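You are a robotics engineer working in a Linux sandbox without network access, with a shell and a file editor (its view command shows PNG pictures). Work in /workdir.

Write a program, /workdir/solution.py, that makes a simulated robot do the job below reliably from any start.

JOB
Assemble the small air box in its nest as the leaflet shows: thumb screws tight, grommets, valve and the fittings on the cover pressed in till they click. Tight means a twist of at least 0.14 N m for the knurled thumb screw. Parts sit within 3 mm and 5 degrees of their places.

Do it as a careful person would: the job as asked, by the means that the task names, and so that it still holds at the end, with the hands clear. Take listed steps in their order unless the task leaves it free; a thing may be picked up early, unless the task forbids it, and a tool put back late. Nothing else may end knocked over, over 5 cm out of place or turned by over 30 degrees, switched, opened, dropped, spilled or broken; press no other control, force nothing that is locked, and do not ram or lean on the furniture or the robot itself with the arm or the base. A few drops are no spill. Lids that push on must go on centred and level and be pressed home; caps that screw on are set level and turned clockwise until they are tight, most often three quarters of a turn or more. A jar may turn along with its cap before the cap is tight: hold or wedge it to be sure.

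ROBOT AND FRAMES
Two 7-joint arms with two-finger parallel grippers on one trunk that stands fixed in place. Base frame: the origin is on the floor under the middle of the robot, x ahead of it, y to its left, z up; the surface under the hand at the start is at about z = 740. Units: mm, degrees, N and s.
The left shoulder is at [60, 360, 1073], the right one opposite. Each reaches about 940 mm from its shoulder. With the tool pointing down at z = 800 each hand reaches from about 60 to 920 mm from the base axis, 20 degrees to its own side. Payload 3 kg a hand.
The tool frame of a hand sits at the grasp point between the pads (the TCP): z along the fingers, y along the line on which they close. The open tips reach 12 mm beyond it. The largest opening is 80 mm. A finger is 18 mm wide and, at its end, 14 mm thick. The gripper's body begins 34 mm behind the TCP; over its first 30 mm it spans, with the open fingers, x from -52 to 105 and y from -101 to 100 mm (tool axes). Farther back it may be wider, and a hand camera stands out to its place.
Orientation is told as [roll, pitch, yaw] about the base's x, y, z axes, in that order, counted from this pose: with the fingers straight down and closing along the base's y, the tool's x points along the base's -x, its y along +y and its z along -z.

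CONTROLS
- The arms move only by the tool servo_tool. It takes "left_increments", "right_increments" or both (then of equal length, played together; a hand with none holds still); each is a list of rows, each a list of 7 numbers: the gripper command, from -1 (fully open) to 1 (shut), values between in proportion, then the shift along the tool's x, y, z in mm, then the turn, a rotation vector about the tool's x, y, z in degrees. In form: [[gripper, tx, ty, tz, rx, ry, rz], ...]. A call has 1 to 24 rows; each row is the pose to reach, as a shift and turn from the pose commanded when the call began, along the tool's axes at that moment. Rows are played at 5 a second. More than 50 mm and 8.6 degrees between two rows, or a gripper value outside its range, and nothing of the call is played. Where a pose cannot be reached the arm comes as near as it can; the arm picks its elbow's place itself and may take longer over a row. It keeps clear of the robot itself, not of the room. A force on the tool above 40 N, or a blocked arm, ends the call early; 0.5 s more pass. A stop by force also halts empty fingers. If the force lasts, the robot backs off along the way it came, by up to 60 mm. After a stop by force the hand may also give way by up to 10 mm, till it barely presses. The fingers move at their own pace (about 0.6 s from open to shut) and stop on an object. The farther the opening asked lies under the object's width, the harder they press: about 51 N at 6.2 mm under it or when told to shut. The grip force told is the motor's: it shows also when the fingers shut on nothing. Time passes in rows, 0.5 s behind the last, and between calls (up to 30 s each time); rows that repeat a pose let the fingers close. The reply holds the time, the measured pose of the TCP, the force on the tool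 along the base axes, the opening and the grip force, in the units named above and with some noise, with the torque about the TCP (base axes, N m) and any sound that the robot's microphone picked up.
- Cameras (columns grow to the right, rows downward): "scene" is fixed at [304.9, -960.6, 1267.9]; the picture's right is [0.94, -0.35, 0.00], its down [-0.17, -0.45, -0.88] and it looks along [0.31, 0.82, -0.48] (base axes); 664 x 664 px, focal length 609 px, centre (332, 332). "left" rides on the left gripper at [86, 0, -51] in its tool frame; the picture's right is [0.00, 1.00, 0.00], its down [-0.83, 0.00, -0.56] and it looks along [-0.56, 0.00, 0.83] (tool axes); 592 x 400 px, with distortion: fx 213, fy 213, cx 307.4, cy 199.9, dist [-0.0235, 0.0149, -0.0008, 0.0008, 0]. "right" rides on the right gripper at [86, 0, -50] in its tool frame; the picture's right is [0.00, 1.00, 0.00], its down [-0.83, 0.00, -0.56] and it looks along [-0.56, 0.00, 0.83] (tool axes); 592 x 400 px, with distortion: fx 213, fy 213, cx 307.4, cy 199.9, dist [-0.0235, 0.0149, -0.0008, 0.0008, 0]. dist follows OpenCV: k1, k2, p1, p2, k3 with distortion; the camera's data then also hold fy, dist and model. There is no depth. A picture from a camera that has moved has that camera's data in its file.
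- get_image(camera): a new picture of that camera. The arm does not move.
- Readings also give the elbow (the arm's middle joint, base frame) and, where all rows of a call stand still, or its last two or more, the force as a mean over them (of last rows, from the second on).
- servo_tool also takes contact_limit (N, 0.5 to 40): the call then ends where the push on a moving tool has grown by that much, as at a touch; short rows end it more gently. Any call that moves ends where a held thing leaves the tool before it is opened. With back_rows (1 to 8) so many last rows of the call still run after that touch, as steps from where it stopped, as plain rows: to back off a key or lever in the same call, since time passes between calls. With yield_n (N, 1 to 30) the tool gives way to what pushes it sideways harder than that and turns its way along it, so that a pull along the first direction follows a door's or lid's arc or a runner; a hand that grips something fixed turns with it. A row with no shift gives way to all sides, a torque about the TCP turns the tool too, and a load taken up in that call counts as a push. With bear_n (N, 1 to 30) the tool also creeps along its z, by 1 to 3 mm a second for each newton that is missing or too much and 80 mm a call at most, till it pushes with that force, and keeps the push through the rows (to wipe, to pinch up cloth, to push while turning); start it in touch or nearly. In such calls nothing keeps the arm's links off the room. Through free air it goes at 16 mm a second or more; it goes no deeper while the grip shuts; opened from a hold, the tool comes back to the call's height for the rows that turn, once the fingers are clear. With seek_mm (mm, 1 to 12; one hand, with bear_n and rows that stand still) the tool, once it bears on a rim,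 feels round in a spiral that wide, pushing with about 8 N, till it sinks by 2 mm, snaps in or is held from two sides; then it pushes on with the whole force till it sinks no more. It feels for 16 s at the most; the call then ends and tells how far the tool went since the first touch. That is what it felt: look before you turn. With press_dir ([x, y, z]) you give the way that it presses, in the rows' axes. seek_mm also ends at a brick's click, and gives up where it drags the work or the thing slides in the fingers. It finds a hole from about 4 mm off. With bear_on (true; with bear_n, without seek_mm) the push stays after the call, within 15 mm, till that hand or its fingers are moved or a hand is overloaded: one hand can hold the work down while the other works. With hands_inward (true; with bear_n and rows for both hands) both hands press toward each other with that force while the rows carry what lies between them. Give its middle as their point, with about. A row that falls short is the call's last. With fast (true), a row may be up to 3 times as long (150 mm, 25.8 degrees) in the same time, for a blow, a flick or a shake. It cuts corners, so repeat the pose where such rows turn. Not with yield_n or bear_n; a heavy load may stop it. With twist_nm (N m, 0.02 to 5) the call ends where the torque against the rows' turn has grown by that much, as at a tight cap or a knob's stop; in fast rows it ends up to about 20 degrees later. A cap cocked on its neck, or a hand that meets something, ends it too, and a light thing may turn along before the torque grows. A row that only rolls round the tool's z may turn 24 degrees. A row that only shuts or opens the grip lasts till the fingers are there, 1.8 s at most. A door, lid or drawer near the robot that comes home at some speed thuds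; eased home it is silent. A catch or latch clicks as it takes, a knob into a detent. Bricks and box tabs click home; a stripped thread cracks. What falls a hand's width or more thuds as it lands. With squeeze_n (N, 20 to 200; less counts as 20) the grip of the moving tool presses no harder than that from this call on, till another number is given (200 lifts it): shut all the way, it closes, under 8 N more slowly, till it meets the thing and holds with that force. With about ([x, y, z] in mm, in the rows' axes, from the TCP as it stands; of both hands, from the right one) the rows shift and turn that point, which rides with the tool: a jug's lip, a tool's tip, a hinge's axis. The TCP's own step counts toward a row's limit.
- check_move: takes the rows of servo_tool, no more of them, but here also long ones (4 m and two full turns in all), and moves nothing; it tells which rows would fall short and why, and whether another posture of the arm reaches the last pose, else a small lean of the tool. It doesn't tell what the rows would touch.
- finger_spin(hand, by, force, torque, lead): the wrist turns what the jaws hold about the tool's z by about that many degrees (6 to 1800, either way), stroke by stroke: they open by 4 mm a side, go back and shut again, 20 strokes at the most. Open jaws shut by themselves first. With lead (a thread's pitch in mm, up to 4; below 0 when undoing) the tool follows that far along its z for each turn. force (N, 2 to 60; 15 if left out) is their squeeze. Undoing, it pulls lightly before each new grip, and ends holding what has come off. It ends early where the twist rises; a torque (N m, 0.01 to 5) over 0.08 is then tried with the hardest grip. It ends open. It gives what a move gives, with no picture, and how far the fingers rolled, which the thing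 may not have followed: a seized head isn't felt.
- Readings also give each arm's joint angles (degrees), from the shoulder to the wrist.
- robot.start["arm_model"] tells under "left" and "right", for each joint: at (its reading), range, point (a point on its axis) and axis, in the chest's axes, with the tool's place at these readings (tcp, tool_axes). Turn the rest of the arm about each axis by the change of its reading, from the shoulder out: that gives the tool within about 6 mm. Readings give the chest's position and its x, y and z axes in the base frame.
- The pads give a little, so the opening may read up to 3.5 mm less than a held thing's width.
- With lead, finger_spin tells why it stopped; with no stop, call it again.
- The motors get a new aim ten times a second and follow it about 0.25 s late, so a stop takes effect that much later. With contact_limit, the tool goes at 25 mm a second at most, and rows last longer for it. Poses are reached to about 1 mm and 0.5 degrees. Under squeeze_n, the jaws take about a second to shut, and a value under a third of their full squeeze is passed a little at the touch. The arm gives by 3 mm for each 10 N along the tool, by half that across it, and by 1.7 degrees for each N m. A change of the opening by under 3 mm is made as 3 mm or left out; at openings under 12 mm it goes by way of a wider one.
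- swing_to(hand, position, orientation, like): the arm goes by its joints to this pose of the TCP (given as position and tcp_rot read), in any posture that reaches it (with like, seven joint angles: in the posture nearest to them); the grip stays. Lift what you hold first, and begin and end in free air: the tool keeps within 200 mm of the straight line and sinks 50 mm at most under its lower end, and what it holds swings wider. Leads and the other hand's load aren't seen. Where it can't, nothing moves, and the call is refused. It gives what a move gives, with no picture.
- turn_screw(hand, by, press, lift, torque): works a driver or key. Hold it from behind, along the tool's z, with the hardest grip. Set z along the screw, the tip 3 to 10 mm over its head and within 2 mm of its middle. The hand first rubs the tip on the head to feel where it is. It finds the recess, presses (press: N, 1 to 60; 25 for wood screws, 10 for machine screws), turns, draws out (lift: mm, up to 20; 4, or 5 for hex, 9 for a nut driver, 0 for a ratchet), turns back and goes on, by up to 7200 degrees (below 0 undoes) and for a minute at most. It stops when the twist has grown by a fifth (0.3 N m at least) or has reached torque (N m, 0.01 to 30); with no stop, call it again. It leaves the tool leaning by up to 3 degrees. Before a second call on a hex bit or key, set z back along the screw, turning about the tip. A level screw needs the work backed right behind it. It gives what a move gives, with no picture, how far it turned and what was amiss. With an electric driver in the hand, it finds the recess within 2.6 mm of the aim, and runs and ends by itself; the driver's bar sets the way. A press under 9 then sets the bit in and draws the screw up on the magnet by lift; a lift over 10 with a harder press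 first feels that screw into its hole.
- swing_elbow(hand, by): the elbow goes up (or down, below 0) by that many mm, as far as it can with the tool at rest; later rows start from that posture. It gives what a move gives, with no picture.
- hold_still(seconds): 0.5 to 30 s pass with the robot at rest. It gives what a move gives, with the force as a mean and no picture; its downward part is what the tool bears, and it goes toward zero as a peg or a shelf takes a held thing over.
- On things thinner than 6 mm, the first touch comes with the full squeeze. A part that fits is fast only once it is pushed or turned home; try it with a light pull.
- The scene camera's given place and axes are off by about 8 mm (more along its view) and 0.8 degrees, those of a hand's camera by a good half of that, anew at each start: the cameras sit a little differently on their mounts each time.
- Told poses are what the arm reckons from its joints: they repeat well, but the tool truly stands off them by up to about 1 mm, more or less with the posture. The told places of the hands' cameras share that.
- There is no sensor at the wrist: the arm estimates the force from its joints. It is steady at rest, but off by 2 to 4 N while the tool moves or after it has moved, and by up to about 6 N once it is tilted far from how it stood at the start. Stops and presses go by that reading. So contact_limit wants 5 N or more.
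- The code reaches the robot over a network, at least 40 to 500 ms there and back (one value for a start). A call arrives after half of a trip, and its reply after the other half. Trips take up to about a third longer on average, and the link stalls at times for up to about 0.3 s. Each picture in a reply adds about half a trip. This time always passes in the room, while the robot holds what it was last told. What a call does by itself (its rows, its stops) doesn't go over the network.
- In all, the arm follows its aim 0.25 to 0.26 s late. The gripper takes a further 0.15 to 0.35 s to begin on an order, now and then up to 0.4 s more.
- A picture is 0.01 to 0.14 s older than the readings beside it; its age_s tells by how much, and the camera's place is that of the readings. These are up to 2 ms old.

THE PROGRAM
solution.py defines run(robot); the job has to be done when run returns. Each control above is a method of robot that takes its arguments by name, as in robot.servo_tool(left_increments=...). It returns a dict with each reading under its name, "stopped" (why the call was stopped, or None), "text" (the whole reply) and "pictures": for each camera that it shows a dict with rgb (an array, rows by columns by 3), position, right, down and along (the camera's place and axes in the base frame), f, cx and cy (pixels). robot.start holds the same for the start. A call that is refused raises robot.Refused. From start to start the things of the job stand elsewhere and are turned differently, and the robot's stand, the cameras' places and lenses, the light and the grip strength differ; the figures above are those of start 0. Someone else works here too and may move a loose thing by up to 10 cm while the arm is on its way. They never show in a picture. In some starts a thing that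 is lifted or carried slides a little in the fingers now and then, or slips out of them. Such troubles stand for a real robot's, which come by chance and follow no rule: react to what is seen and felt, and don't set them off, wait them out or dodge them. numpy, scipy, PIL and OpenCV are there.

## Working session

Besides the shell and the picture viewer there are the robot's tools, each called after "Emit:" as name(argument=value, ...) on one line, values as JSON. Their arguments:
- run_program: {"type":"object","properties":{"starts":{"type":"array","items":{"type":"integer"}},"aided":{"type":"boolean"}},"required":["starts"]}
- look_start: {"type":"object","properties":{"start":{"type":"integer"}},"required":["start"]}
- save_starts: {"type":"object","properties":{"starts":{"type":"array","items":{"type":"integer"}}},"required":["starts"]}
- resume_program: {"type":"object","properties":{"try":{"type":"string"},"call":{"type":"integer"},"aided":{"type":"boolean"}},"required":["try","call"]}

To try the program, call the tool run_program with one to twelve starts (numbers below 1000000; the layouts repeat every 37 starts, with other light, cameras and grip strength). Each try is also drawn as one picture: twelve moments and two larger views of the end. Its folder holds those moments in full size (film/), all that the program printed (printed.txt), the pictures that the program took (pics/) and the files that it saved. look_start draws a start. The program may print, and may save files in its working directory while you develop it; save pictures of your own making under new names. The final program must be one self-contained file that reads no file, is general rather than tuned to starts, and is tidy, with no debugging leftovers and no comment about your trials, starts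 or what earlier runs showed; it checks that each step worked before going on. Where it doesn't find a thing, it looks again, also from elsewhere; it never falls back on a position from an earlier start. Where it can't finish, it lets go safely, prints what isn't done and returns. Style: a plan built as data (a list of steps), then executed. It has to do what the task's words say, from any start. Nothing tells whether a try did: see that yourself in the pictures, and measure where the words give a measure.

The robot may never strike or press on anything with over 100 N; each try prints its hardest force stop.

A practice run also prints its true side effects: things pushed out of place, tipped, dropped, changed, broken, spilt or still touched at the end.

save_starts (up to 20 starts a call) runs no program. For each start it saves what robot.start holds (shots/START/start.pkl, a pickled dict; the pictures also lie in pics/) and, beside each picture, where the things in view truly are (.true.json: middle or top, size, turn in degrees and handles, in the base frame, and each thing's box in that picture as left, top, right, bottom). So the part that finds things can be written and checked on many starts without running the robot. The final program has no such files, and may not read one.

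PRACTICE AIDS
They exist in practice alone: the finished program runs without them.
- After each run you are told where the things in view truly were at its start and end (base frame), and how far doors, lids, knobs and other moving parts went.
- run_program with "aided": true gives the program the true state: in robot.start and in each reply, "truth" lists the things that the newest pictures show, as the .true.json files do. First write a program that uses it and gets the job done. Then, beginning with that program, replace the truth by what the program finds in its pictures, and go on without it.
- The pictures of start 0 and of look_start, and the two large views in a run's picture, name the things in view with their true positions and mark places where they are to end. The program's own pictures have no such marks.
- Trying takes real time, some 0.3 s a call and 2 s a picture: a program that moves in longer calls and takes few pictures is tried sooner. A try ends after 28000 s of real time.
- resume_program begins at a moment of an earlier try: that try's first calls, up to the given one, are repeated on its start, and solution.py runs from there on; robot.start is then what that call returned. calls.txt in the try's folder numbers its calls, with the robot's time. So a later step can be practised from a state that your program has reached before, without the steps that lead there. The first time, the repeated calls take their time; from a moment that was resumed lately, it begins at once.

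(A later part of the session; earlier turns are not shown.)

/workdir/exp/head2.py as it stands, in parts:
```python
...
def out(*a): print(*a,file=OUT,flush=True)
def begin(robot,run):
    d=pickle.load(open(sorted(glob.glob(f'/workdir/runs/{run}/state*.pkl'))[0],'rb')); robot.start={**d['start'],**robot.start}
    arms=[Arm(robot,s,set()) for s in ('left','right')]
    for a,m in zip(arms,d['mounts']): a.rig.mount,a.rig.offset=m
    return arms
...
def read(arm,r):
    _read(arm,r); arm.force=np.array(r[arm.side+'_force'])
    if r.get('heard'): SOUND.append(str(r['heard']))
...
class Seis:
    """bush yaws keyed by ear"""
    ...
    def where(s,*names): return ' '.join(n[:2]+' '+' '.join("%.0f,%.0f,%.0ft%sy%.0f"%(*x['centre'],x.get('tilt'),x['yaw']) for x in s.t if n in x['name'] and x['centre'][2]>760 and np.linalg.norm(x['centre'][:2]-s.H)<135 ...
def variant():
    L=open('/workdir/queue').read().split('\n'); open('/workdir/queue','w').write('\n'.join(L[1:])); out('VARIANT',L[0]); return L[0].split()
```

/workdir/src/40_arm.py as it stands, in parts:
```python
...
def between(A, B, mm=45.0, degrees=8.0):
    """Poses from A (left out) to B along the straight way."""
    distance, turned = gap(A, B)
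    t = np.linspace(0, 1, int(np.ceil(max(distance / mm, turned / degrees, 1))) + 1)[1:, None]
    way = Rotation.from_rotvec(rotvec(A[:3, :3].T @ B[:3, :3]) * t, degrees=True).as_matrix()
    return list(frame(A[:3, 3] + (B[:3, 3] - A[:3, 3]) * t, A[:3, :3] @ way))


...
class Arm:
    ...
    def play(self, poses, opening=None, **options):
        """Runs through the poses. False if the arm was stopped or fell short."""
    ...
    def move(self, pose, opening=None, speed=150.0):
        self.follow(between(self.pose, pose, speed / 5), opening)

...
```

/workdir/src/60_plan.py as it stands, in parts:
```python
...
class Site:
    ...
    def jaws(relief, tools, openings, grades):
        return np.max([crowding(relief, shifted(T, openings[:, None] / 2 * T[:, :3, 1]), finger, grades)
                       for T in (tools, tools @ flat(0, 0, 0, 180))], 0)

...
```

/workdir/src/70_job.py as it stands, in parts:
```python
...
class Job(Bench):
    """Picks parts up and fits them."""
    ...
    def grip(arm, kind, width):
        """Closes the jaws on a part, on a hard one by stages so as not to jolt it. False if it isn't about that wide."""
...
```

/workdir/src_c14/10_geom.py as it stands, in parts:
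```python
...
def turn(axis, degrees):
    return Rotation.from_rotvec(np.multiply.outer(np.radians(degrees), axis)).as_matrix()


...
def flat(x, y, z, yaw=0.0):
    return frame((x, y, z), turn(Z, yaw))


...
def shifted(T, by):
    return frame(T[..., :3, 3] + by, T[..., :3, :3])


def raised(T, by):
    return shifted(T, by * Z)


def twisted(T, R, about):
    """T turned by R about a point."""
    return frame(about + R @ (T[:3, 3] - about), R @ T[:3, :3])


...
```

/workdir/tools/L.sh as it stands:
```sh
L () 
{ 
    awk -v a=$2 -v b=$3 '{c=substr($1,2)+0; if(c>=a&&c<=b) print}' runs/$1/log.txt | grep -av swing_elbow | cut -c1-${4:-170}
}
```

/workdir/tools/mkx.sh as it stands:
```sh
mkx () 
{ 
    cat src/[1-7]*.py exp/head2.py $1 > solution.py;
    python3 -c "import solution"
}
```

```bash
cd /workdir; cat runs/05[6-8]*/out.txt | cut -c1-230
```

```text
VARIANT same 0 0
first [59 ? 144] JOLT pop, pop sc 637,29,824t0y147 co 560,99,832t0y-90 gr 526,218,767t0y-143 594,-19,766t0y100
VARIANT high 1 20
first [1 0 0] sc 637,29,824t0y148 co 561,99,832t0y-90 gr 527,218,766t0y-137 594,-19,766t0y100 526,-18,766t0y-31
0 h5.6 t2.9 d52 r36 [0.3 0.1] grip [0 0 0] lift [0 1 1] 1.5 move [0 0 0] [ 0.7 -0.4  1.3] sc 638,30,829t2y100 REL [99 169 21] JOLT sc 637,30,824t0y101 co 559,100,832t0y-90
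1 h7.1 t1.2 d198 r-38 [0.  0.2] grip [? 111 91] JOLT lift [? 1 0] -0.8 move [? 0 0] [ 0.6 -2.3  0.3] sc 637,31,830t1y123 REL [? 0 0] sc 637,30,824t0y120 co 560,100,832t0y-90
2 h4.6 t2.4 d109 r-4 [ 0.  -0.1] grip [? 0 0] lift [? 13 2] JOLT -0.4 move [? 0 0] [-1.3 -1.9  0.4] sc 638,28,828t3y109 REL [? 0 0] sc 637,29,824t0y108 co 559,99,832t0y-90
3 h4.0 t0.8 d270 r-18 [0.4 0.3] grip [? 0 0] lift [? 3 1] -0.4 move [? 0 0] [ 0.6 -2.3  0.2] sc 638,30,828t0y110 REL [? 0 0] sc 637,30,824t0y110 co 560,100,832t0y-90
4 h7.8 t2.2 d195 r-18 [0.1 0.1] grip [? 0 0] lift [? 0 1] 0.5 move [? 0 0] [ 0.7 -1.7 -0.7] sc 638,30,832t2y113 REL [? 0 0] sc 637,30,824t0y113 co 560,100,832t0y-90
5 h3.6 t1.9 d280 r9 [0.2 0.2] grip [? 0 0] lift [? 14 5] JOLT 0.3 move [? 0 0] [ 0.1 -2.9  0.8] sc 637,30,827t2y88 REL [? 0 0] sc 637,30,824t0y88 co 560,99,832t0y-90
6 h5.6 t1.4 d22 r11 [-0.4 -0.2] grip [? 0 0] lift [? 10 0] JOLT -0.7 move [? 0 0] [ 0.7 -1.2 -0.6] sc 637,29,829t1y61 REL [? 0 0] sc 637,30,824t0y61 co 560,99,832t0y-89
7 h4.3 t2.5 d183 r1 [ 0.  -0.2] grip [? 0 0] lift [? 2 3] 0.7 move [? 0 0] [-0.5 -2.3  0.6] sc 638,30,828t3y44 REL [? 0 0] sc 637,30,824t0y46 co 560,99,832t0y-90
8 h7.1 t2.0 d283 r-25 [ 0.2 -0.2] grip [? 0 0] lift [? 0 0] -0.4 move [? 0 0] [ 0.1 -3.1 -0.7] sc 637,31,830t2y54 REL [? 0 0] sc 637,30,824t0y55 co 560,100,832t0y-89
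9 h3.4 t2.6 d310 r30 [-0.4 -0.1] grip [? 0 0] lift [? 2 0] -0.6 move [? 0 0] [ 0.1 -3.2  0. ] sc 637,29,826t3y9 REL [? 0 0] sc 637,30,824t0y19 co 560,99,832t0y-89
10 h3.0 t1.9 d259 r27 [ 0.1 -0.1] grip [? 0 0] lift [? 0 0] 0.4 move [? 0 0] [-0.1 -1.   0.1] sc 638,29,826t3y-24 REL [? 0 0] sc 637,30,824t0y-20 co 560,99,832t0y-89
11 h6.2 t2.4 d347 r-28 [ 0.4 -0.1] grip [? 0 0] lift [? 3 16] JOLT 0.4 move [? 0 0] [-1.6 -2.8  1.4] sc 637,30,830t3y-8 REL [? 0 0] sc 637,30,824t0y-8 co 560,99,832t0y-89
12 h5.1 t1.8 d9 r14 [-0.1 -0.4] grip [? 0 0] lift [? 0 0] -1.0 move [? 0 0] [-0.5 -2.5  0.6] sc 638,29,829t1y-37 REL [157 4 9] JOLT sc 637,30,824t0y-41 co 560,100,832t0y-89
13 h7.4 t2.0 d88 r21 [-0.5 -0.4] grip [0 0 0] lift [2 7 2] JOLT -1.2 move [0 0 0] [ 0.2 -2.9  0. ] sc 638,29,831t2y-78 REL [0 0 0] sc 637,30,824t0y-75 co 560,99,832t0y-90
14 h3.3 t2.5 d59 r-10 [0.1 0.1] grip [0 0 0] lift [4 2 32] JOLT -0.5 move [0 0 0] [ 0.1 -2.1 -0.2] sc 638,29,828t2y-81 REL [0 0 1] sc 637,30,824t0y-92 co 560,99,832t0y-90
15 h3.9 t1.2 d2 r-19 [ 0.3 -0.7] grip [0 0 0] lift [0 5 1] JOLT -0.6 move [0 0 0] [-0.5 -1.5 -0.4] sc 637,30,827t1y-89 REL [0 0 0] sc 637,30,824t0y-88 co 559,100,832t0y-90
16 h6.2 t1.1 d261 r12 [-0.2  0.3] grip [0 0 0] lift [0 3 0] -1.1 move [0 0 0] [-0.1 -2.2 -1.6] sc 637,30,830t2y-117 REL [0 0 0] sc 637,30,824t0y-117 co 560,99,832t0y-90
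17 h6.2 t2.4 d123 r3 [-0.3 -0.5] grip [0 1 0] lift [3 0 0] -0.4 move [0 0 0] [ 0.4 -2.   1.2] sc 638,30,830t3y-136 REL [0 0 0] sc 637,30,824t0y-136 co 559,99,832t0y-89
18 h4.2 t0.8 d26 r-19 [-0.1  0.3] grip [0 0 0] lift [0 0 0] 0.0 move [0 0 0] [ 0.4 -1.9  0.6] sc 638,31,828t1y-132 REL [1 6 0] JOLT sc 637,30,824t0y-135 co 559,99,832t0y-90
19 h3.6 t1.1 d152 r13 [-0.3  0.2] grip [0 0 0] lift [23 1 0] JOLT 0.3 move [0 0 0] [-0.1 -2.7  0.3] sc 638,31,827t2y-163 REL [0 0 0] sc 637,30,824t0y-166 co 560,99,832t0y-90
VARIANT held 2 20
 moved 1 [-0.2 -2.2 -0.4] [0 0 0] sc 638,30,829t2y150 co 561,99,832t0y-90
 moved 2 [ 0.1 -1.7 -0.2] [0 0 0] sc 637,30,827t2y149 co 561,99,832t0y-90
 moved 3 [ 0.1 -1.9 -0.3] [0 0 0] sc 637,30,827t2y150 co 561,99,832t0y-90
 moved 4 [-0.3 -1.2 -0.7] [0 0 0] sc 637,30,825t1y150 co 560,100,832t0y-90
 moved 5 [-0.5 -1.8 -1.8] [1 0 0] sc 637,30,824t0y150 co 560,100,832t0y-90
 moved 6 [-0.7 -1.4 -2.1] [0 0 0] sc 637,30,824t0y150 co 560,100,832t0y-90
 moved 7 [-0.8 -1.4  0.3] [0 0 0] sc 637,30,824t0y150 co 560,100,832t0y-90
first [0 0 0] sc 637,30,824t0y150 co 560,100,832t0y-90 gr 526,218,766t0y-137 595,-18,766t0y100 527,-18,766t0y-30
0 h4.3 t0.9 d293 r-33 [0.5 0.3] grip [0 0 0] lift [0 0 8] JOLT 0.1 move [0 0 0] [ 0.4 -2.2  0.1] sc 639,32,828t2y170 REL [26 75 ?] JOLT pop sc 637,31,824t0y170 co 560,100,832t0y-89
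1 h3.9 t0.2 d99 r13 [ 0.3 -0.1] grip [28 ? ?] JOLT snap pop, pop lift [0 84 ?] JOLT -1.1 move [7 0 ?] JOLT [-0.1 -1.   0.3] sc 638,30,827t1y142 REL [0 0 ?] sc 637,31,824t0y134 co 560,99,832t0y-90
2 h5.2 t2.0 d152 r11 [ 0.2 -0.2] grip [22 0 ?] JOLT lift [1 1 4] JOLT 0.2 move [1 0 ?] [-0.3 -1.9 -1. ] sc 637,29,829t3y107 REL [1 3 ?] sc 637,30,824t0y51 co 559,99,832t0y-90
3 h5.0 t0.6 d125 r1 [0.1 0.1] grip [0 0 ?] lift [6 2 ?] JOLT 0.5 move [0 0 ?] [-0.1 -1.6  0.2] sc 637,29,829t1y35 REL [1 2 ?] sc 637,30,824t0y35 co 559,99,832t0y-90
4 h4.6 t2.8 d170 r16 [-0.5 -0.5] grip [19 2 ?] JOLT lift [1 0 ?] 0.6 move [12 0 ?] JOLT [ 0.9 -1.5 -1. ] sc 636,29,828t3y3 REL [0 1 ?] sc 637,30,824t0y11 co 559,99,832t0y-90
5 h4.0 t2.7 d245 r28 [0.1 0.1] grip [9 1 ?] JOLT lift [6 0 ?] JOLT 0.1 move [3 1 ?] [ 1.1 -1.3 -0.8] sc 636,30,828t4y-33 REL [0 1 ?] sc 637,30,824t0y-36 co 560,99,832t0y-90
6 h5.6 t1.8 d310 r-5 [0.1 0.5] grip [7 1 ?] JOLT lift [9 1 ?] JOLT -0.9 move [1 0 ?] [ 0.7 -1.6 -0.2] sc 637,31,830t3y-46 REL [4 ? ?] JOLT sc 637,29,824t0y-71 co 559,100,832t0y-90
7 h7.1 t1.5 d249 r-13 [-0.1  0.4] grip [2 0 ?] lift [19 1 ?] JOLT -0.6 move [0 0 ?] [-0.8 -2.2 -0.9] sc 637,30,831t2y-74 REL [1 1 ?] sc 637,30,824t0y-74 co 561,100,832t0y-91
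8 h3.5 t0.1 d253 r-3 [0.  0.4] grip [47 0 ?] JOLT lift [4 0 ?] JOLT -1.0 move [0 0 ?] [-0.4 -2.  -0.5] sc 638,30,827t2y-86 REL [1 2 ?] sc 637,30,824t0y-82 co 560,100,832t0y-91
9 h4.9 t2.9 d213 r21 [-0.1 -0.2] grip [11 2 ?] JOLT lift [1 0 ?] -0.8 move [0 0 ?] [-0.4 -2.6  0.6] sc 636,29,829t5y-119 REL [0 0 ?] sc 637,29,824t0y-119 co 560,99,832t0y-90
10 h3.9 t0.5 d217 r-31 [-0.   0.2] grip [9 1 ?] JOLT lift [32 2 ?] JOLT 0.9 move [1 1 ?] [-0.5 -1.5 -0.1] sc 636,30,828t1y-104 REL [0 0 ?] sc 637,30,824t0y-104 co 560,100,832t0y-90
11 h3.5 t1.4 d176 r10 [0.  0.5] grip [3 ? ?] lift [6 2 ?] JOLT 3.1 move [1 2 ?] [-0.7 -3.2  0.2] sc 637,30,827t2y-130 REL [0 0 ?] sc 637,30,824t0y-131 co 560,100,832t0y-90
12 h6.8 t1.7 d222 r1 [-0.4 -0.3] grip [6 0 ?] JOLT lift [0 2 ?] 0.1 move [0 2 ?] [ 0.2 -2.2  0.2] sc 637,29,830t3y-147 REL [0 2 ?] sc 637,30,824t0y-147 co 560,100,832t0y-90
13 h6.4 t1.7 d15 r-16 [-0.2  0.3] grip [4 2 ?] JOLT lift [25 0 ?] JOLT -1.3 move [1 0 ?] [ 1.2 -2.2  0.3] sc 636,30,830t2y-146 REL [0 2 ?] sc 637,30,824t0y-147 co 559,100,832t0y-90
14 h3.1 t0.9 d4 r26 [0.1 0.3] grip [14 ? ?] JOLT lift [40 0 ?] JOLT -0.5 move [0 2 ?] [-0.1 -1.7  1.1] sc 637,30,827t1y171 REL [0 2 ?] sc 637,30,824t0y171 co 561,100,832t0y-91
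15 h5.2 t1.0 d18 r-9 [-0.3 -0.1] grip [9 0 ?] JOLT lift [3 0 ?] 0.1 move [1 0 ?] [ 0.6 -1.6 -0.2] sc 637,29,829t1y164 REL [0 0 ?] sc 637,29,824t0y164 co 560,101,832t0y-90
16 h3.0 t0.4 d76 r-5 [-0.2 -0.5] grip [28 2 ?] JOLT lift [0 0 ?] -1.2 move [4 0 ?] JOLT [-1.  -2.1  0.9] sc 636,29,827t1y153 REL [1 0 ?] sc 637,30,824t0y153 co 560,100,832t0y-90
17 h4.4 t2.7 d346 r-35 [0.7 0.1] grip [1 0 ?] lift [5 0 ?] JOLT -1.3 move [1 0 ?] [ 0.2 -1.6  0.3] sc 638,30,827t4y172 REL [6 0 ?] JOLT sc 637,30,824t0y174 co 560,101,832t0y-90
18 h6.9 t0.2 d67 r-3 [-0.3  0.1] grip [20 0 ?] JOLT lift [9 ? ?] JOLT 0.2 move [3 0 ?] [-1.3 -1.9  0.3] sc 637,30,831t0y162 REL [0 0 ?] sc 637,30,824t0y162 co 560,100,832t0y-90
19 h7.3 t2.4 d19 r38 [0.5 0.2] grip [1 0 ?] lift [3 0 ?] 0.1 move [7 0 ?] JOLT [-0.8 -2.4  0.1] sc 638,29,831t0y108 REL [2 0 ?] sc 637,29,824t0y102 co 560,99,832t0y-90
```

```bash
cd /workdir; cat > exp/j3.py <<'E'
def run(robot):
    V=variant(); A,R=begin(robot,'054_start165'); A.asked=0; S=Seis(robot,(560,100)); top=A.pose; rng=np.random.default_rng(int(V[1]))
    A.play(between(top,raised(top,-6),1)); A.play([A.pose]); out('first',S(),S.where('screw','cover'))
    A.jaws(32); A.move(raised(top,-5)); Job.grip(A,'screw',21.3); base=A.pose; out(S())
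    for k in range(int(V[2])):
        ti=rng.uniform(0,2); d=rng.uniform(0,360); e=rng.uniform(0,360); off=rng.uniform(0.8,2.8); speed=(4,12)[k%2]
        T=shifted(twisted(base@flat(0,0,0,-10*(k%2)),turn(turn(Z,d)@X,ti),base[:3,3]-(0,0,25)),off*turn(Z,e)@X)
        A.play([raised(base,z) for z in (1.5,3,4.5)]+[raised(T,4.5)]*3); m=S(); w=S.where('screw','cover'); f=A.force
        A.play(between(raised(T,4.5),raised(T,-1),speed/5)+[raised(T,-1)])
        out(k,f'v{speed} t{ti:.1f} d{d:.0f} off{off:.1f} e{e:.0f}',m,f,w,'DOWN',S(),A.force,S.where('screw','cover'),A.trouble[:30])
        if not any('bush' in x['name'] and abs(x['centre'][2]-771)<2 for x in S.t): break
E
. tools/mkx.sh; mkx exp/j3.py; printf 'held 1 30\n' > queue
grep -a -B12 -A1 "heard.*pop" runs/054_start1{58,59,60,61,62,64,67}/log.txt | grep -aE "STEP|pop" | cut -c1-110 | awk -F'log.txt' '{ if (n[$1]++<4) print}'
```

```text
runs/054_start158/log.txt-[840 1314s] STEP 24 start_screw screw try 1 cpu 145
runs/054_start158/log.txt:[853 1333s]      heard pop
runs/054_start158/log.txt-[912 1482s] STEP 1 fit_part grommet try 1 cpu 150
runs/054_start158/log.txt:[940 1554s]      heard pop
runs/054_start159/log.txt:[961 1649s]      heard pop
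runs/054_start159/log.txt:[962 1651s]      heard pop, pop
runs/054_start159/log.txt-[964 1652s] STEP 2 press grommet try 1 cpu 174
runs/054_start159/log.txt:[974 1671s]      heard pop
runs/054_start160/log.txt:[935 1605s]      heard pop
runs/054_start160/log.txt-[938 1608s] STEP 2 press grommet try 1 cpu 118
runs/054_start160/log.txt-[950 1636s] STEP 4 press grommet try 1 cpu 119
runs/054_start160/log.txt:[961 1658s]      heard pop
runs/054_start161/log.txt:[743 1288s]      heard pop, pop
runs/054_start161/log.txt-[2303 4170s] STEP 24 start_screw screw try 1 cpu 723
runs/054_start161/log.txt:[2319 4192s]      heard pop, pop
runs/054_start162/log.txt:[1835 3216s]      heard pop, pop
runs/054_start162/log.txt-[1838 3219s] STEP 2 press grommet try 1 cpu 407
runs/054_start162/log.txt:[1851 3245s]      heard pop
runs/054_start162/log.txt:[1853 3250s]      heard pop
runs/054_start164/log.txt:[1299 2731s]      heard pop
runs/054_start164/log.txt-[2147 4444s] STEP 30 start_screw screw try 1 cpu 513
runs/054_start164/log.txt:[2160 4466s]      heard pop
runs/054_start167/log.txt:[443 773s]      heard pop
runs/054_start167/log.txt-[446 776s] STEP 2 press grommet try 1 cpu 164
runs/054_start167/log.txt:[454 788s]      heard pop
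runs/054_start167/log.txt-[457 793s] STEP 2 press grommet try 1 cpu 164
```

Emit:
resume_program(try="054_start165", call=855, aided=true)

```text
start 165: the program crashed; ended at 1380 s after 31 calls; force stops 0; side effects: ab screw is still touched; picture: runs/059_start165/film.png
truly, at the start (base frame, mm): water baffle middle [697.0, -132.0, 753.0], turned 0.0 degrees; support grid middle [775.0, 429.0, 744.0], turned 3.0 degrees; small filter element middle [441.0, 437.0, 758.0], turned 126.0 degrees; small air box cover middle [439.0, -253.0, 769.0], turned -166.0 degrees; brass bush middle [547.0, 276.0, 752.0], turned -63.0 degrees; brass bush middle [867.0, -189.0, 752.0], turned 30.0 degrees; brass bush middle [496.0, -83.0, 752.0], turned 158.0 degrees; flow straightener middle [786.0, -343.0, 753.0], turned 6.0 degrees; mounting grommet middle [672.0, 423.0, 749.0], turned -46.0 degrees; mounting grommet middle [494.0, 273.0, 749.0], turned -73.0 degrees; mounting grommet middle [823.0, -147.0, 749.0], turned -60.0 degrees; knurled thumb screw middle [657.0, 269.0, 748.0], turned 128.0 degrees; knurled thumb screw middle [748.0, 124.0, 765.0], turned -90.0 degrees; knurled thumb screw middle [748.0, 76.0, 765.0], turned -90.0 degrees; knurled thumb screw middle [658.0, 328.0, 748.0], turned 92.0 degrees; drain valve middle [720.0, 356.0, 749.0], turned 14.0 degrees
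truly, at the end (base frame, mm): small air box cover middle [560.0, 102.0, 832.0], turned -90.0 degrees; brass bush middle [575.0, -182.0, 752.0], turned 130.0 degrees; brass bush middle [602.0, -9.0, 773.0], turned 129.0 degrees; brass bush middle [526.0, 218.0, 771.0], turned 27.0 degrees; flow straightener middle [786.0, -343.0, 753.0], turned 6.0 degrees; mounting grommet middle [525.0, 218.0, 766.0], turned -136.0 degrees; mounting grommet middle [592.0, -20.0, 774.0], turned -85.0 degrees; mounting grommet middle [522.0, -2.0, 775.0], turned -165.0 degrees; knurled thumb screw middle [657.0, 269.0, 748.0], turned 128.0 degrees; knurled thumb screw middle [637.0, 31.0, 824.0], turned 140.0 degrees; knurled thumb screw middle [748.0, 76.0, 765.0], turned -90.0 degrees; knurled thumb screw middle [658.0, 328.0, 748.0], turned 92.0 degrees; blanking bung middle [700.0, -332.0, 750.0], turned 153.0 degrees; air temperature sensor middle [736.0, -98.0, 755.0], turned -90.0 degrees; breather elbow middle [597.0, -110.0, 748.0], turned -80.0 degrees; outlet dust cap middle [725.0, -250.0, 767.0], turned -92.0 degrees
Traceback (most recent call last):
  File "solution.py", line 2278, in run
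    A.play([raised(base,z) for z in (1.5,3,4.5)]+[raised(T,4.5)]*3); m=S(); w=S.where('screw','cover'); f=A.force
    ~~~~~~^^^^^^^^^^^^^^^^^^^^^^^^^^^^^^^^^^^^^^^^^^^^^^^^^^^^^^^^^
  File "solution.py", line 822, in play
    self.read(self.robot.servo_tool(**self.rows(poses[first:first + 24]), **options))
              ~~~~~~~~~~~~~~~~~~~~~^^^^^^^^^^^^^^^^^^^^^^^^^^^^^^^^^^^^^^^^^^^^^^^^^
Refused: row 4 steps farther than a row can; nothing moved
```

```bash
cd /workdir; cat runs/059*/out.txt | cut -c1-200; for s in 158 159 160 161 162 164 167; do echo $s; awk '/STEP/{s=$4" "$5" "$6} /heard.*pop/{print $1,s}' runs/054_start$s/log.txt | head -3 | tr '\n' ';'; done
```

```text
VARIANT held 1 30
first [19 55 ?] JOLT pop sc 637,30,824t0y147 co 560,100,832t0y-90
[0 0 ?]
0 v4 t1.0 d342 off2.7 e52 [0 0 ?] [-3.4 -2.4 -3.9] sc 637,31,826t1y147 co 560,101,833t1y-90 DOWN [0 0 ?] [-4.8 -2.1  0.8] sc 638,31,825t1y147 co 561,100,833t1y-90 
1 v12 t0.6 d152 off1.6 e298 [13 ? ?] JOLT pop [ 0.1 -1.7 -0.2] sc 639,29,828t2y152 co 562,100,832t0y-91 DOWN [10 ? ?] JOLT [-4.6  2.1  6.2] sc 637,29,824t3y155 co 560,101,832t0y-90 
2 v4 t1.1 d10 off1.9 e271 [0 ? ?] [-1.5  1.3 -0.4] sc 637,29,825t4y144 co 560,100,832t0y-90 DOWN [8 ? ?] JOLT [-4.   3.1  7.8] sc 637,29,824t5y143 co 560,102,832t0y-91 
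3 v12 t0.7 d284 off1.7 e109 [0 ? ?] [ 0.6 -3.2 -0.3] sc 636,30,825t3y152 co 560,102,832t0y-90 DOWN [0 ? ?] [ 1.6 -4.9  3.1] sc 637,31,824t1y151 co 560,102,832t0y-90 
4 v4 t0.3 d145 off1.3 e73 [0 ? ?] [ 2.8 -5.  -2. ] sc 637,30,824t0y141 co 560,102,832t0y-90 DOWN [0 ? ?] [ 0.9 -5.2  2.1] sc 637,31,824t0y140 co 560,102,832t0y-90 
158
[853 24 start_screw screw;[940 1 fit_part grommet;[974 1 fit_part grommet;159
[961 29 fit_part screw;[962 29 fit_part screw;[974 2 press grommet;160
[935 26 fit_part screw;[961 4 press grommet;[963 4 press grommet;161
[743 14 fit_part valve;[2319 24 start_screw screw;162
[1835 29 fit_part screw;[1851 2 press grommet;[1853 2 press grommet;164
[1299 26 fit_part screw;[2160 30 start_screw screw;167
[443 7 fit_part bush;[454 2 press grommet;[468 2 press grommet;
```

```bash
cd /workdir; . tools/L.sh; for a in "159 961" "162 1835" "160 935" "164 1299"; do set -- $a; echo "== $1"; awk -v b=$2 '{c=substr($1,2)+0; if(c<=b+3) print}' runs/054_start$1/log.txt | tac | awk '{print} /STEP 2[36] fit_part/{n++; if(n>=1 && $0~/STEP 23/) exit}' | tac | grep -aE "STEP 2[369] |seat cover|heard|released|truth insert|sighted (cover|housing).*n[23]" | sed 's/  */ /g' | cut -c1-170 | tail -14; done
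```

```text
== 159
[799 1308s] released at [71.5 77.8 67. ] tilt 1.6
[800 1308s] truth insert bu z771y19 z771y163 z771y153 gr 766 766 766 sc 687,-70,824t0 co 610,-1,832 ho 
[833 1406s] sighted housing [ 0.3 -0.5 0.2] -0.4 s0.49 n3
[833 1406s] seat cover [ 0.7 -0.2 0. ] tilt 0.1 yaw 0.53
[834 1407s] STEP 26 fit_part screw try 1 cpu 162
[878 1478s] released at [-70.7 -77.2 65.8] tilt 0.4
[879 1478s] truth insert bu z771y19 z771y162 z771y153 gr 766 766 766 sc 533,70,824t0 687,-71,822t0 co 610,0,832 ho 
[911 1571s] sighted housing [-0.3 0.4 0.3] -0.0 s0.59 n3
[911 1571s] seat cover [-0.4 -0.3 0.7] tilt 0.5 yaw 0.10
[912 1572s] STEP 29 fit_part screw try 1 cpu 168
[961 1649s] heard pop
[962 1651s] heard pop, pop
[962 1652s] released at [ 70. -77.3 66.5] tilt 0.2
[963 1652s] truth insert bu z772y122 z776y-59 z771y126 gr 767 777 766 sc 533,-70,824t0 533,70,822t0 687,-70,822t0 co 611,0,832 ho 
== 162
[1642 2807s] released at [70.1 78.2 66.5] tilt 0.1
[1643 2807s] truth insert bu z771y-56 z771y26 z771y-44 gr 766 766 766 sc 637,-121,824t0 673,-10,765t5 co 560,-50,832 ho 
[1667 2894s] sighted housing [ 0.5 -0.5 -0.4] -0.3 s0.59 n3
[1667 2894s] seat cover [-0. 0.2 0.8] tilt 0.2 yaw -0.37
[1668 2896s] STEP 26 fit_part screw try 1 cpu 392
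[1715 2970s] released at [-70. -75.5 67.6] tilt 0.8
[1716 2970s] truth insert bu z771y-44 gr 766 sc 483,20,824t0 637,-121,822t0 co 560,-51,832 ho 560,-51
[1746 3065s] sighted housing [-0.1 0.4 0. ] -0.0 s0.58 n3
[1746 3065s] seat cover [0. 0.2 0.2] tilt 0.1 yaw -0.16
[1747 3066s] STEP 29 fit_part screw try 1 cpu 397
[1797 3145s] STEP 29 fit_part screw try 2 cpu 402
[1835 3216s] heard pop, pop
[1836 3219s] released at [ 69.9 -77.1 66.6] tilt 0.9
[1837 3219s] truth insert bu z772y8 z771y-69 gr 767 767 sc 482,-120,824t0 483,20,822t0 636,-120,822t0 co 559,-49,832 ho 560,-50
== 160
[812 1361s] STEP 23 fit_part screw try 1 cpu 106
[848 1421s] released at [70.4 77.9 68. ] tilt 0.4
[849 1421s] truth insert bu z771y106 z771y-14 gr 766 766 sc 637,29,824t0 co 560,99,832 ho 560,99
[880 1512s] sighted housing [-0.1 -0.1 -0.4] -0.4 s0.55 n3
[880 1512s] seat cover [-0.1 -0.1 0.9] tilt 0.3 yaw 0.07
[881 1513s] STEP 26 fit_part screw try 1 cpu 112
[935 1605s] heard pop
[936 1607s] heard snap
[936 1608s] released at [-72. -76.9 65.9] tilt 1.5
[937 1608s] truth insert bu z771y-170 z771y11 z771y1 gr 766 766 766 sc 483,170,824t0 637,30,822t0 co 559,100,832 ho 
== 164
[1114 2251s] STEP 23 fit_part screw try 1 cpu 220
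[1149 2319s] released at [69.7 77.2 67.2] tilt 0.4
[1150 2319s] truth insert bu z771y-38 z771y15 gr 766 766 sc 687,30,824t0 co 610,99,832 ho 610,99
[1178 2422s] sighted housing [ 0.3 -0.3 -0.2] -0.1 s0.55 n3
[1178 2422s] seat cover [-0.2 -0.3 0.5] tilt 0.2 yaw 0.02
[1179 2424s] STEP 26 fit_part screw try 1 cpu 225
[1198 2485s] STEP 26 fit_part screw try 2 cpu 248
[1218 2546s] STEP 26 fit_part screw try 3 cpu 271
[1246 2631s] released at [240.6 38.2 1.5] tilt 74.8
[1299 2731s] heard pop
[1299 2733s] released at [-70.9 -76.7 66.2] tilt 0.3
[1300 2733s] truth insert bu gr 766 sc 533,170,824t0 687,30,822t0 co 610,99,832 ho 610,100
```

```bash
cd /workdir; for d in runs/0[3-5]*; do [ -f $d/log.txt ] || continue; awk -v d=${d#runs/} '/STEP/{s=$4" "$5" "$6} /heard.*pop/{ t=$2+0; if(t-last>150||!last) printf "%s %s %s {%s} prev:%s\n", d,$1,$2,s,substr(p,1,60); last=t} {p=$0; gsub(/^\[[0-9]+ [0-9]+s\] +/,"",p)}' $d/log.txt; done | grep -av "press grommet" | cut -c1-150; for k in start_screw tighten; do echo $k $(cat runs/0[3-5]*/log.txt | grep -ac "STEP.*$k"); done
```

```text
032_start105 [941 1796s] {19 fit_part screw} prev:feel -0.2 z844.6 xy[-0.1 -0.3] 
032_start110 [998 1921s] {23 fit_part screw} prev:feel 0.1 z847.6 xy[0.4 0.4] 
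032_start74 [1118 2594s] {30 tighten screw} prev:feel -0.4 z840.8 xy[0.4 0.7] 
032_start77 [668 1197s] {18 fit_part cover} prev:feel 0.0 z855.7 xy[-0.3  0.8] touch
032_start79 [684 1188s] {5 fit_part grommet} prev:grip True w19.9/21.6 gf27.6
032_start79 [929 1628s] {1 fit_part grommet} prev:grip True w21.1/21.6 gf27.3
032_start79 [1246 2185s] {3 fit_part grommet} prev:insert
032_start81 [1201 1818s] {13 fit_part baffle} prev:feel -0.4 z772.9 xy[ 0.1 -0. ] 
042_start115 [786 1443s] {5 fit_part grommet} prev:insert
042_start115 [1371 2388s] {5 fit_part grommet} prev:grip True w21.1/21.6 gf27.3
042_start115 [2059 3575s] {3 fit_part grommet} prev:insert
042_start117 [1147 1934s] {32 tighten screw} prev:grip True w20.5/21.3 gf33.4
042_start122 [526 859s] {15 press valve} prev:bear(30, 8) d[ 0.7  0.6 -0.5] z782.6 F[ 0.4  0.2 -1.6]
042_start122 [1585 2740s] {31 tighten screw} prev:grip True w20.5/21.3 gf33.6
042_start123 [646 1041s] {14 fit_part valve} prev:feel 0.2 z784.6 xy[-0.4 -0.3] 
049_start123 [788 1365s] {17 fit_part valve} prev:stopped: stopped in row 1 (right hand): the force on the too
051_start124 [896 1387s] {26 fit_part screw} prev:load [ 0.3 -0.   0. ] [0.1 0.6 0. ] s0.63 w20.9 gf39.6
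052_start149 [695 1046s] {24 fit_part cover} prev:feel 1.8 z856.0 xy[-0.1 -0.3] 
052_start157 [1069 1565s] {26 fit_part screw} prev:load [-0.1 -0.1  0.1] [-0.1 -0.7  0. ] s0.53 w20.7 gf34.5
053_start900030 [1107 1928s] {15 press valve} prev:feel 8.3 z786.3 xy[-0.  -0.1] touch
054_start158 [853 1333s] {24 start_screw screw} prev:feel -0.2 z845.3 xy[-0.1 -0.5] 
054_start158 [940 1554s] {1 fit_part grommet} prev:!! fit part (grommet): the grommet has slipped from the hand
054_start159 [961 1649s] {29 fit_part screw} prev:load [-0.1  0.1  0.2] [ 0.2  0.  -0.1] s0.42 w20.8 gf37.4
054_start160 [935 1605s] {26 fit_part screw} prev:load [0.3 0.1 0.3] [-0.1 -1.6  0.4] s0.46 w20.3 gf31.2
054_start161 [743 1288s] {14 fit_part valve} prev:sighted housing FAILED
054_start161 [2319 4192s] {24 start_screw screw} prev:truth grip bu z771y59 z771y-29 z771y-28 gr 766 766 766 sc 63
054_start162 [1835 3216s] {29 fit_part screw} prev:load [0.  0.1 0.1] [-0.  -0.6  0.1] s0.50 w19.9 gf43.0
054_start162 [1951 3444s] {7 fit_part bush} prev:heard snap
054_start162 [2416 4340s] {7 fit_part bush} prev:swing_elbow
054_start164 [1299 2731s] {26 fit_part screw} prev:load [-0.  -0.1  0.1] [-0.  -0.  -0.1] s0.70 w20.4 gf38.6
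054_start164 [2160 4466s] {30 start_screw screw} prev:feel 0.7 z846.2 xy[-0.1 -0. ] 
054_start165 [856 1351s] {23 fit_part screw} prev:load [ 0.2  0.2 -0.1] [-0.  -0.2 -0. ] s0.62 w20.9 gf31.2
054_start165 [1491 2821s] {40 fit_part elbow} prev:set_down
054_start167 [443 773s] {7 fit_part bush} prev:feel 0.7 z792.2 xy[0.2 0.4] 
054_start167 [1493 2721s] {36 tighten screw} prev:truth grip bu z771y177 z771y29 gr 766 766 766 sc 483,-121,82
start_screw 65
tighten 60
```

```bash
cd /workdir; cat > exp/j4.py <<'E'
import time
def run(robot):
    A,R=begin(robot,'054_start165'); A.asked=0; S=Seis(robot,(560,100)); top=A.pose; rng=np.random.default_rng(3)
    def pace(n,s=1):
        r=[]
        for _ in range(n):
            t=time.time(); A.read(robot.hold_still(seconds=s)); r.append('%.2f'%((time.time()-t)/s))
        return ' '.join(r)
    out('start',pace(5))
    A.move(raised(top,3)); A.jaws(35); out('released',pace(12),S(),S.where('screw','cover','grommet'))
    for k in range(8):
        A.jaws(32); A.move(raised(top,-5)); Job.grip(A,'screw',21.3); base=A.pose; g=S(); p0=pace(2)
        A.play([base@flat(0,0,0,-8),base@flat(0,0,0,-16)]+[raised(base@flat(0,0,0,-16),z) for z in (3,6,9,9)]); l=S()
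        A.move(raised(base,5.5)); p=pace(3)+' | '+pace(1,12); m=S(); w=S.where('screw','cover')
        A.jaws(35); out(k,'grip',g,p0,'lift',l,'rest',p,m,w,'REL',S(),pace(2),S(),S.where('screw','cover','grommet'))
E
. tools/mkx.sh; mkx exp/j4.py
```

```text
(no output)
```

Emit:
resume_program(try="054_start165", call=855, aided=true)

```text
start 165: the program ran to its end; ended at 1657 s after 189 calls; force stops 0; side effects: none; picture: runs/060_start165/film.png
truly, at the start (base frame, mm): water baffle middle [697.0, -132.0, 753.0], turned 0.0 degrees; support grid middle [775.0, 429.0, 744.0], turned 3.0 degrees; small filter element middle [441.0, 437.0, 758.0], turned 126.0 degrees; small air box cover middle [439.0, -253.0, 769.0], turned -166.0 degrees; brass bush middle [547.0, 276.0, 752.0], turned -63.0 degrees; brass bush middle [867.0, -189.0, 752.0], turned 30.0 degrees; brass bush middle [496.0, -83.0, 752.0], turned 158.0 degrees; flow straightener middle [786.0, -343.0, 753.0], turned 6.0 degrees; mounting grommet middle [672.0, 423.0, 749.0], turned -46.0 degrees; mounting grommet middle [494.0, 273.0, 749.0], turned -73.0 degrees; mounting grommet middle [823.0, -147.0, 749.0], turned -60.0 degrees; knurled thumb screw middle [657.0, 269.0, 748.0], turned 128.0 degrees; knurled thumb screw middle [748.0, 124.0, 765.0], turned -90.0 degrees; knurled thumb screw middle [748.0, 76.0, 765.0], turned -90.0 degrees; knurled thumb screw middle [658.0, 328.0, 748.0], turned 92.0 degrees; drain valve middle [720.0, 356.0, 749.0], turned 14.0 degrees
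truly, at the end (base frame, mm): small air box cover middle [559.0, 100.0, 832.0], turned -90.0 degrees; brass bush middle [525.0, -18.0, 771.0], turned 161.0 degrees; brass bush middle [594.0, -18.0, 771.0], turned 122.0 degrees; brass bush middle [526.0, 218.0, 771.0], turned -8.0 degrees; flow straightener middle [786.0, -343.0, 753.0], turned 6.0 degrees; mounting grommet middle [526.0, 218.0, 766.0], turned -137.0 degrees; mounting grommet middle [594.0, -18.0, 766.0], turned 100.0 degrees; mounting grommet middle [526.0, -18.0, 766.0], turned -31.0 degrees; knurled thumb screw middle [657.0, 269.0, 748.0], turned 128.0 degrees; knurled thumb screw middle [637.0, 30.0, 824.0], turned -22.0 degrees; knurled thumb screw middle [748.0, 76.0, 765.0], turned -90.0 degrees; knurled thumb screw middle [658.0, 328.0, 748.0], turned 92.0 degrees; blanking bung middle [700.0, -332.0, 750.0], turned 153.0 degrees; air temperature sensor middle [736.0, -98.0, 755.0], turned -90.0 degrees; breather elbow middle [597.0, -110.0, 748.0], turned -80.0 degrees; outlet dust cap middle [725.0, -250.0, 767.0], turned -92.0 degrees
```

```bash
cd /workdir; cat runs/060*/out.txt | cut -c1-300
```

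```text
start 4.13 4.07 3.91 3.96 3.86
released 0.72 0.72 0.72 0.76 0.75 0.98 0.76 0.73 0.74 0.74 0.71 0.69 [1 0 0] sc 637,29,824t0y148 co 561,99,832t0y-90 gr 527,218,766t0y-137 594,-19,766t0y100 526,-18,766t0y-31
0 grip [0 0 0] 3.44 3.32 lift [78 133 92] JOLT rest 1.06 1.12 1.08 | 0.71 [1 3 88] JOLT sc 637,29,829t1y136 co 561,100,832t0y-91 REL [0 0 0] 0.74 0.71 [0 0 0] sc 637,29,824t0y135 co 560,100,832t0y-91 gr 527,218,766t0y-137 593,-19,766t0y100 525,-18,766t0y-31
1 grip [0 0 0] 3.76 3.62 lift [14 3 15] JOLT rest 3.99 3.76 3.64 | 2.38 [0 0 0] sc 638,30,830t1y119 co 560,100,832t0y-90 REL [0 0 0] 0.76 0.75 [0 0 0] sc 637,30,824t0y119 co 560,100,832t0y-90 gr 526,218,766t0y-136 595,-18,766t0y100 527,-18,766t0y-30
2 grip [0 0 0] 4.04 3.90 lift [159 19 90] JOLT rest 1.32 1.37 1.45 | 0.84 [1 0 36] JOLT sc 638,30,829t1y104 co 560,100,832t0y-90 REL [0 0 0] 0.90 0.87 [0 0 0] sc 637,30,824t0y104 co 560,100,832t0y-90 gr 526,218,766t0y-137 594,-18,766t0y100 526,-18,766t0y-30
3 grip [0 0 0] 4.03 3.79 lift [0 5 0] JOLT rest 1.23 1.23 1.22 | 0.79 [0 0 0] sc 638,30,829t0y88 co 560,100,832t0y-89 REL [0 0 0] 0.78 0.75 [0 0 0] sc 637,30,824t0y89 co 560,100,832t0y-89 gr 525,218,766t0y-136 595,-18,766t0y101 527,-18,766t0y-30
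4 grip [0 0 0] 3.98 3.87 lift [0 0 0] rest 1.29 1.29 1.33 | 0.84 [0 0 0] sc 637,30,829t1y74 co 560,100,832t0y-90 REL [0 0 0] 0.75 0.71 [0 0 0] sc 637,30,824t0y74 co 560,100,832t0y-90 gr 526,218,766t0y-137 594,-18,766t0y100 526,-18,766t0y-30
5 grip [0 0 0] 3.83 3.61 lift [0 0 1] rest 1.17 1.15 1.18 | 0.74 [0 0 0] sc 638,30,829t1y58 co 560,99,832t0y-89 REL [0 1 0] 0.78 0.73 [0 0 0] sc 637,30,824t0y61 co 560,99,832t0y-89 gr 525,217,766t0y-136 594,-18,766t0y100 526,-19,766t0y-30
6 grip [0 0 0] 3.74 3.61 lift [15 9 4] JOLT rest 1.17 1.18 1.14 | 0.71 [0 0 0] sc 637,30,829t1y45 co 560,100,832t0y-90 REL [0 0 0] 0.84 0.71 [0 0 0] sc 637,30,824t0y45 co 560,100,832t0y-90 gr 527,218,766t0y-137 593,-18,766t0y100 525,-18,766t0y-31
7 grip [0 0 0] 3.72 3.94 lift [98 8 4] JOLT rest 1.15 1.10 1.17 | 0.67 [0 0 0] sc 638,29,829t1y29 co 560,99,832t0y-90 REL [19 4 1] JOLT 2.74 0.74 [5 0 0] JOLT sc 637,30,824t0y-22 co 559,100,832t0y-90 gr 526,218,766t0y-137 594,-18,766t0y100 526,-18,766t0y-31
```

```bash
cd /workdir; for d in runs/032* runs/04[2-9]* runs/05[0-24]*; do [ -f $d/log.txt ] || continue; awk -v d=${d#runs/} '/STEP/{s=$5; k=$6} /released at/{ if(k=="screw" && $(NF-2)+0>60) printf "r"; if(k=="cover") printf "C"; if(k=="bush" && $(NF-2)+0>17) printf "b"} /STEP.*start_screw/{printf "s"} /STEP.*tighten/{printf "T"} /STEP.*press bush/{printf "p"} /heard.*pop/{t=$2+0; if(t-last>150||!last) printf "*"; last=t} END{print "  " d}' $d/log.txt; done | grep -v '^  '; diff <(grep -A12 '^GROMMETS' src_c12/80_run.py) <(grep -A12 '^GROMMETS' src/80_run.py); ls -d src_c*
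```

```text
bpbpbpC*rp  032_start105
bppbpCrr*rpppp  032_start110
bpbpbpCrrrrTTTT*ppppp  032_start74
bpbpbp*Cp  032_start77
***  032_start79
bpbpbp*p  032_start81
bpbpbpCrrrrTTTT  032_start83
bpbpbpCrrrr  032_start90
bpbpbp  042_start113
***  042_start115
bpbpbpCrsrsrsrsTT*p  042_start117
bpbpbp  042_start119
bpbpbp*ppbppCrsrsrsrsT*pppTTTT  042_start122
bpbpp*pbbbbbbbbbbbbbbbbbbbpppCrsrsrs  042_start123
bpbpbpCrsrsrssTTTTTTTTTT  042_start124
*pbppbbppp  049_start123
*pppsrsrssTTTT  051_start124
bpbpbp*Cpp  052_start149
bpbpbp  052_start150
bpbpbpCrsrsrsrsTTTT  052_start151
pbpbp  052_start153
bpbpbpbpCrsrsrsrsTTTT  052_start154
bppbpCrsrsr  052_start155
bpbpbpCsrsrsrsTTTT  052_start156
bpbpbpC*rppppsrssrsTTTT  052_start157
bbbCrs**  054_start158
bbCsrs*r  054_start159
bbCCs*rbsrsrsrsTTTT  054_start160
bbb*bbbCrs*rsr  054_start161
bbbCrsrs*r***  054_start162
bb  054_start163
bbbCsrs*rsrs*  054_start164
bbbC*rsrsrsrsTTTT*  054_start165
bbbCrsrsrsrsTTTT  054_start166
*bbbCrsrsrsrsTTT*  054_start167
2,13c2,13
< BUSHES = [Seat("bush", "housing", flat(*ear, 18.5), entry=16.9, let_go=7, push=30) for ear in EARS]
< BAFFLE = Seat("baffle", "housing", flat(-18, 0, 11), entry=22.3, let_go=1)
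< VALVE = Seat("valve", "housing", flat(*VALVE_BOSS, 12), entry=7.3, let_go=1, push=30, rest=5.1, steadied=True)
< GRID = Seat("grid", "housing", flat(0, 0, 33.7), entry=28.3, let_go=1)
< FILTER = Seat("filter", "housing", flat(0, 0, 44), entry=18, let_go=1)
< COVER = Seat("cover", "housing", flat(0, 0, 63.1), entry=4.5, let_go=0.5)
< SCREWS = [Seat("screw", "cover", flat(*LUGS[k], -0.6), entry=10.6, let_go=5.5, steadied=True) for k in (0, 3, 1, 2)]
< FITTINGS = [Seat("bung", "cover", flat(*BUNG_BOSS, 24), entry=7.5, let_go=2, push=30, rest=5.6, steadied=True),
<             Seat("elbow", "cover", flat(*ELBOW_BOSS, 24, 180), entry=7.5, let_go=2, push=30, rest=5.6, steadied=True),
<             Seat("sensor", "cover", flat(*SENSOR_BOSS, 25.1, -90), entry=6.6, let_go=2, push=30, rest=4.5, steadied=True),
<             Seat("straightener", "cover", flat(*TUBE, 43.9), entry=13.7, let_go=2, push=8, steadied=True),
<             Seat("cap", "cover", flat(*TUBE, 48.1), entry=9.5, let_go=2, push=30, rest=1.3, steadied=True)]
---
> BUSHES = [Seat("bush", "housing", flat(*ear, 18.5), entry=16.9, let_go=7) for ear in EARS]
> BAFFLE = Seat("baffle", "housing", flat(-18, 0, 11), entry=22.3, let_go=2.5)
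> VALVE = Seat("valve", "housing", flat(*VALVE_BOSS, 12), entry=7.3, let_go=1, push=30, rest=5.1)
> GRID = Seat("grid", "housing", flat(0, 0, 33.7), entry=28.3, let_go=3)
> FILTER = Seat("filter", "housing", flat(0, 0, 44), entry=18, let_go=3)
> COVER = Seat("cover", "housing", flat(0, 0, 63.1), entry=4.5, let_go=2.2)
> SCREWS = [Seat("screw", "cover", flat(*LUGS[k], -0.6), entry=10.6, let_go=5.5) for k in (0, 3, 1, 2)]
> FITTINGS = [Seat("bung", "cover", flat(*BUNG_BOSS, 24), entry=7.5, let_go=2, push=30, rest=5.6),
>             Seat("elbow", "cover", flat(*ELBOW_BOSS, 24, 180), entry=7.5, let_go=2, push=30, rest=5.6),
>             Seat("sensor", "cover", flat(*SENSOR_BOSS, 25.1, -90), entry=6.6, let_go=2, push=30, rest=4.5),
>             Seat("straightener", "cover", flat(*TUBE, 43.9), entry=13.7, let_go=2, push=8),
>             Seat("cap", "cover", flat(*TUBE, 48.1), entry=9.5, let_go=2, push=30, rest=1.3)]
src_c10
src_c11
src_c12
src_c13
src_c14
src_c4
src_c5
src_c6
src_c7
src_c9
```

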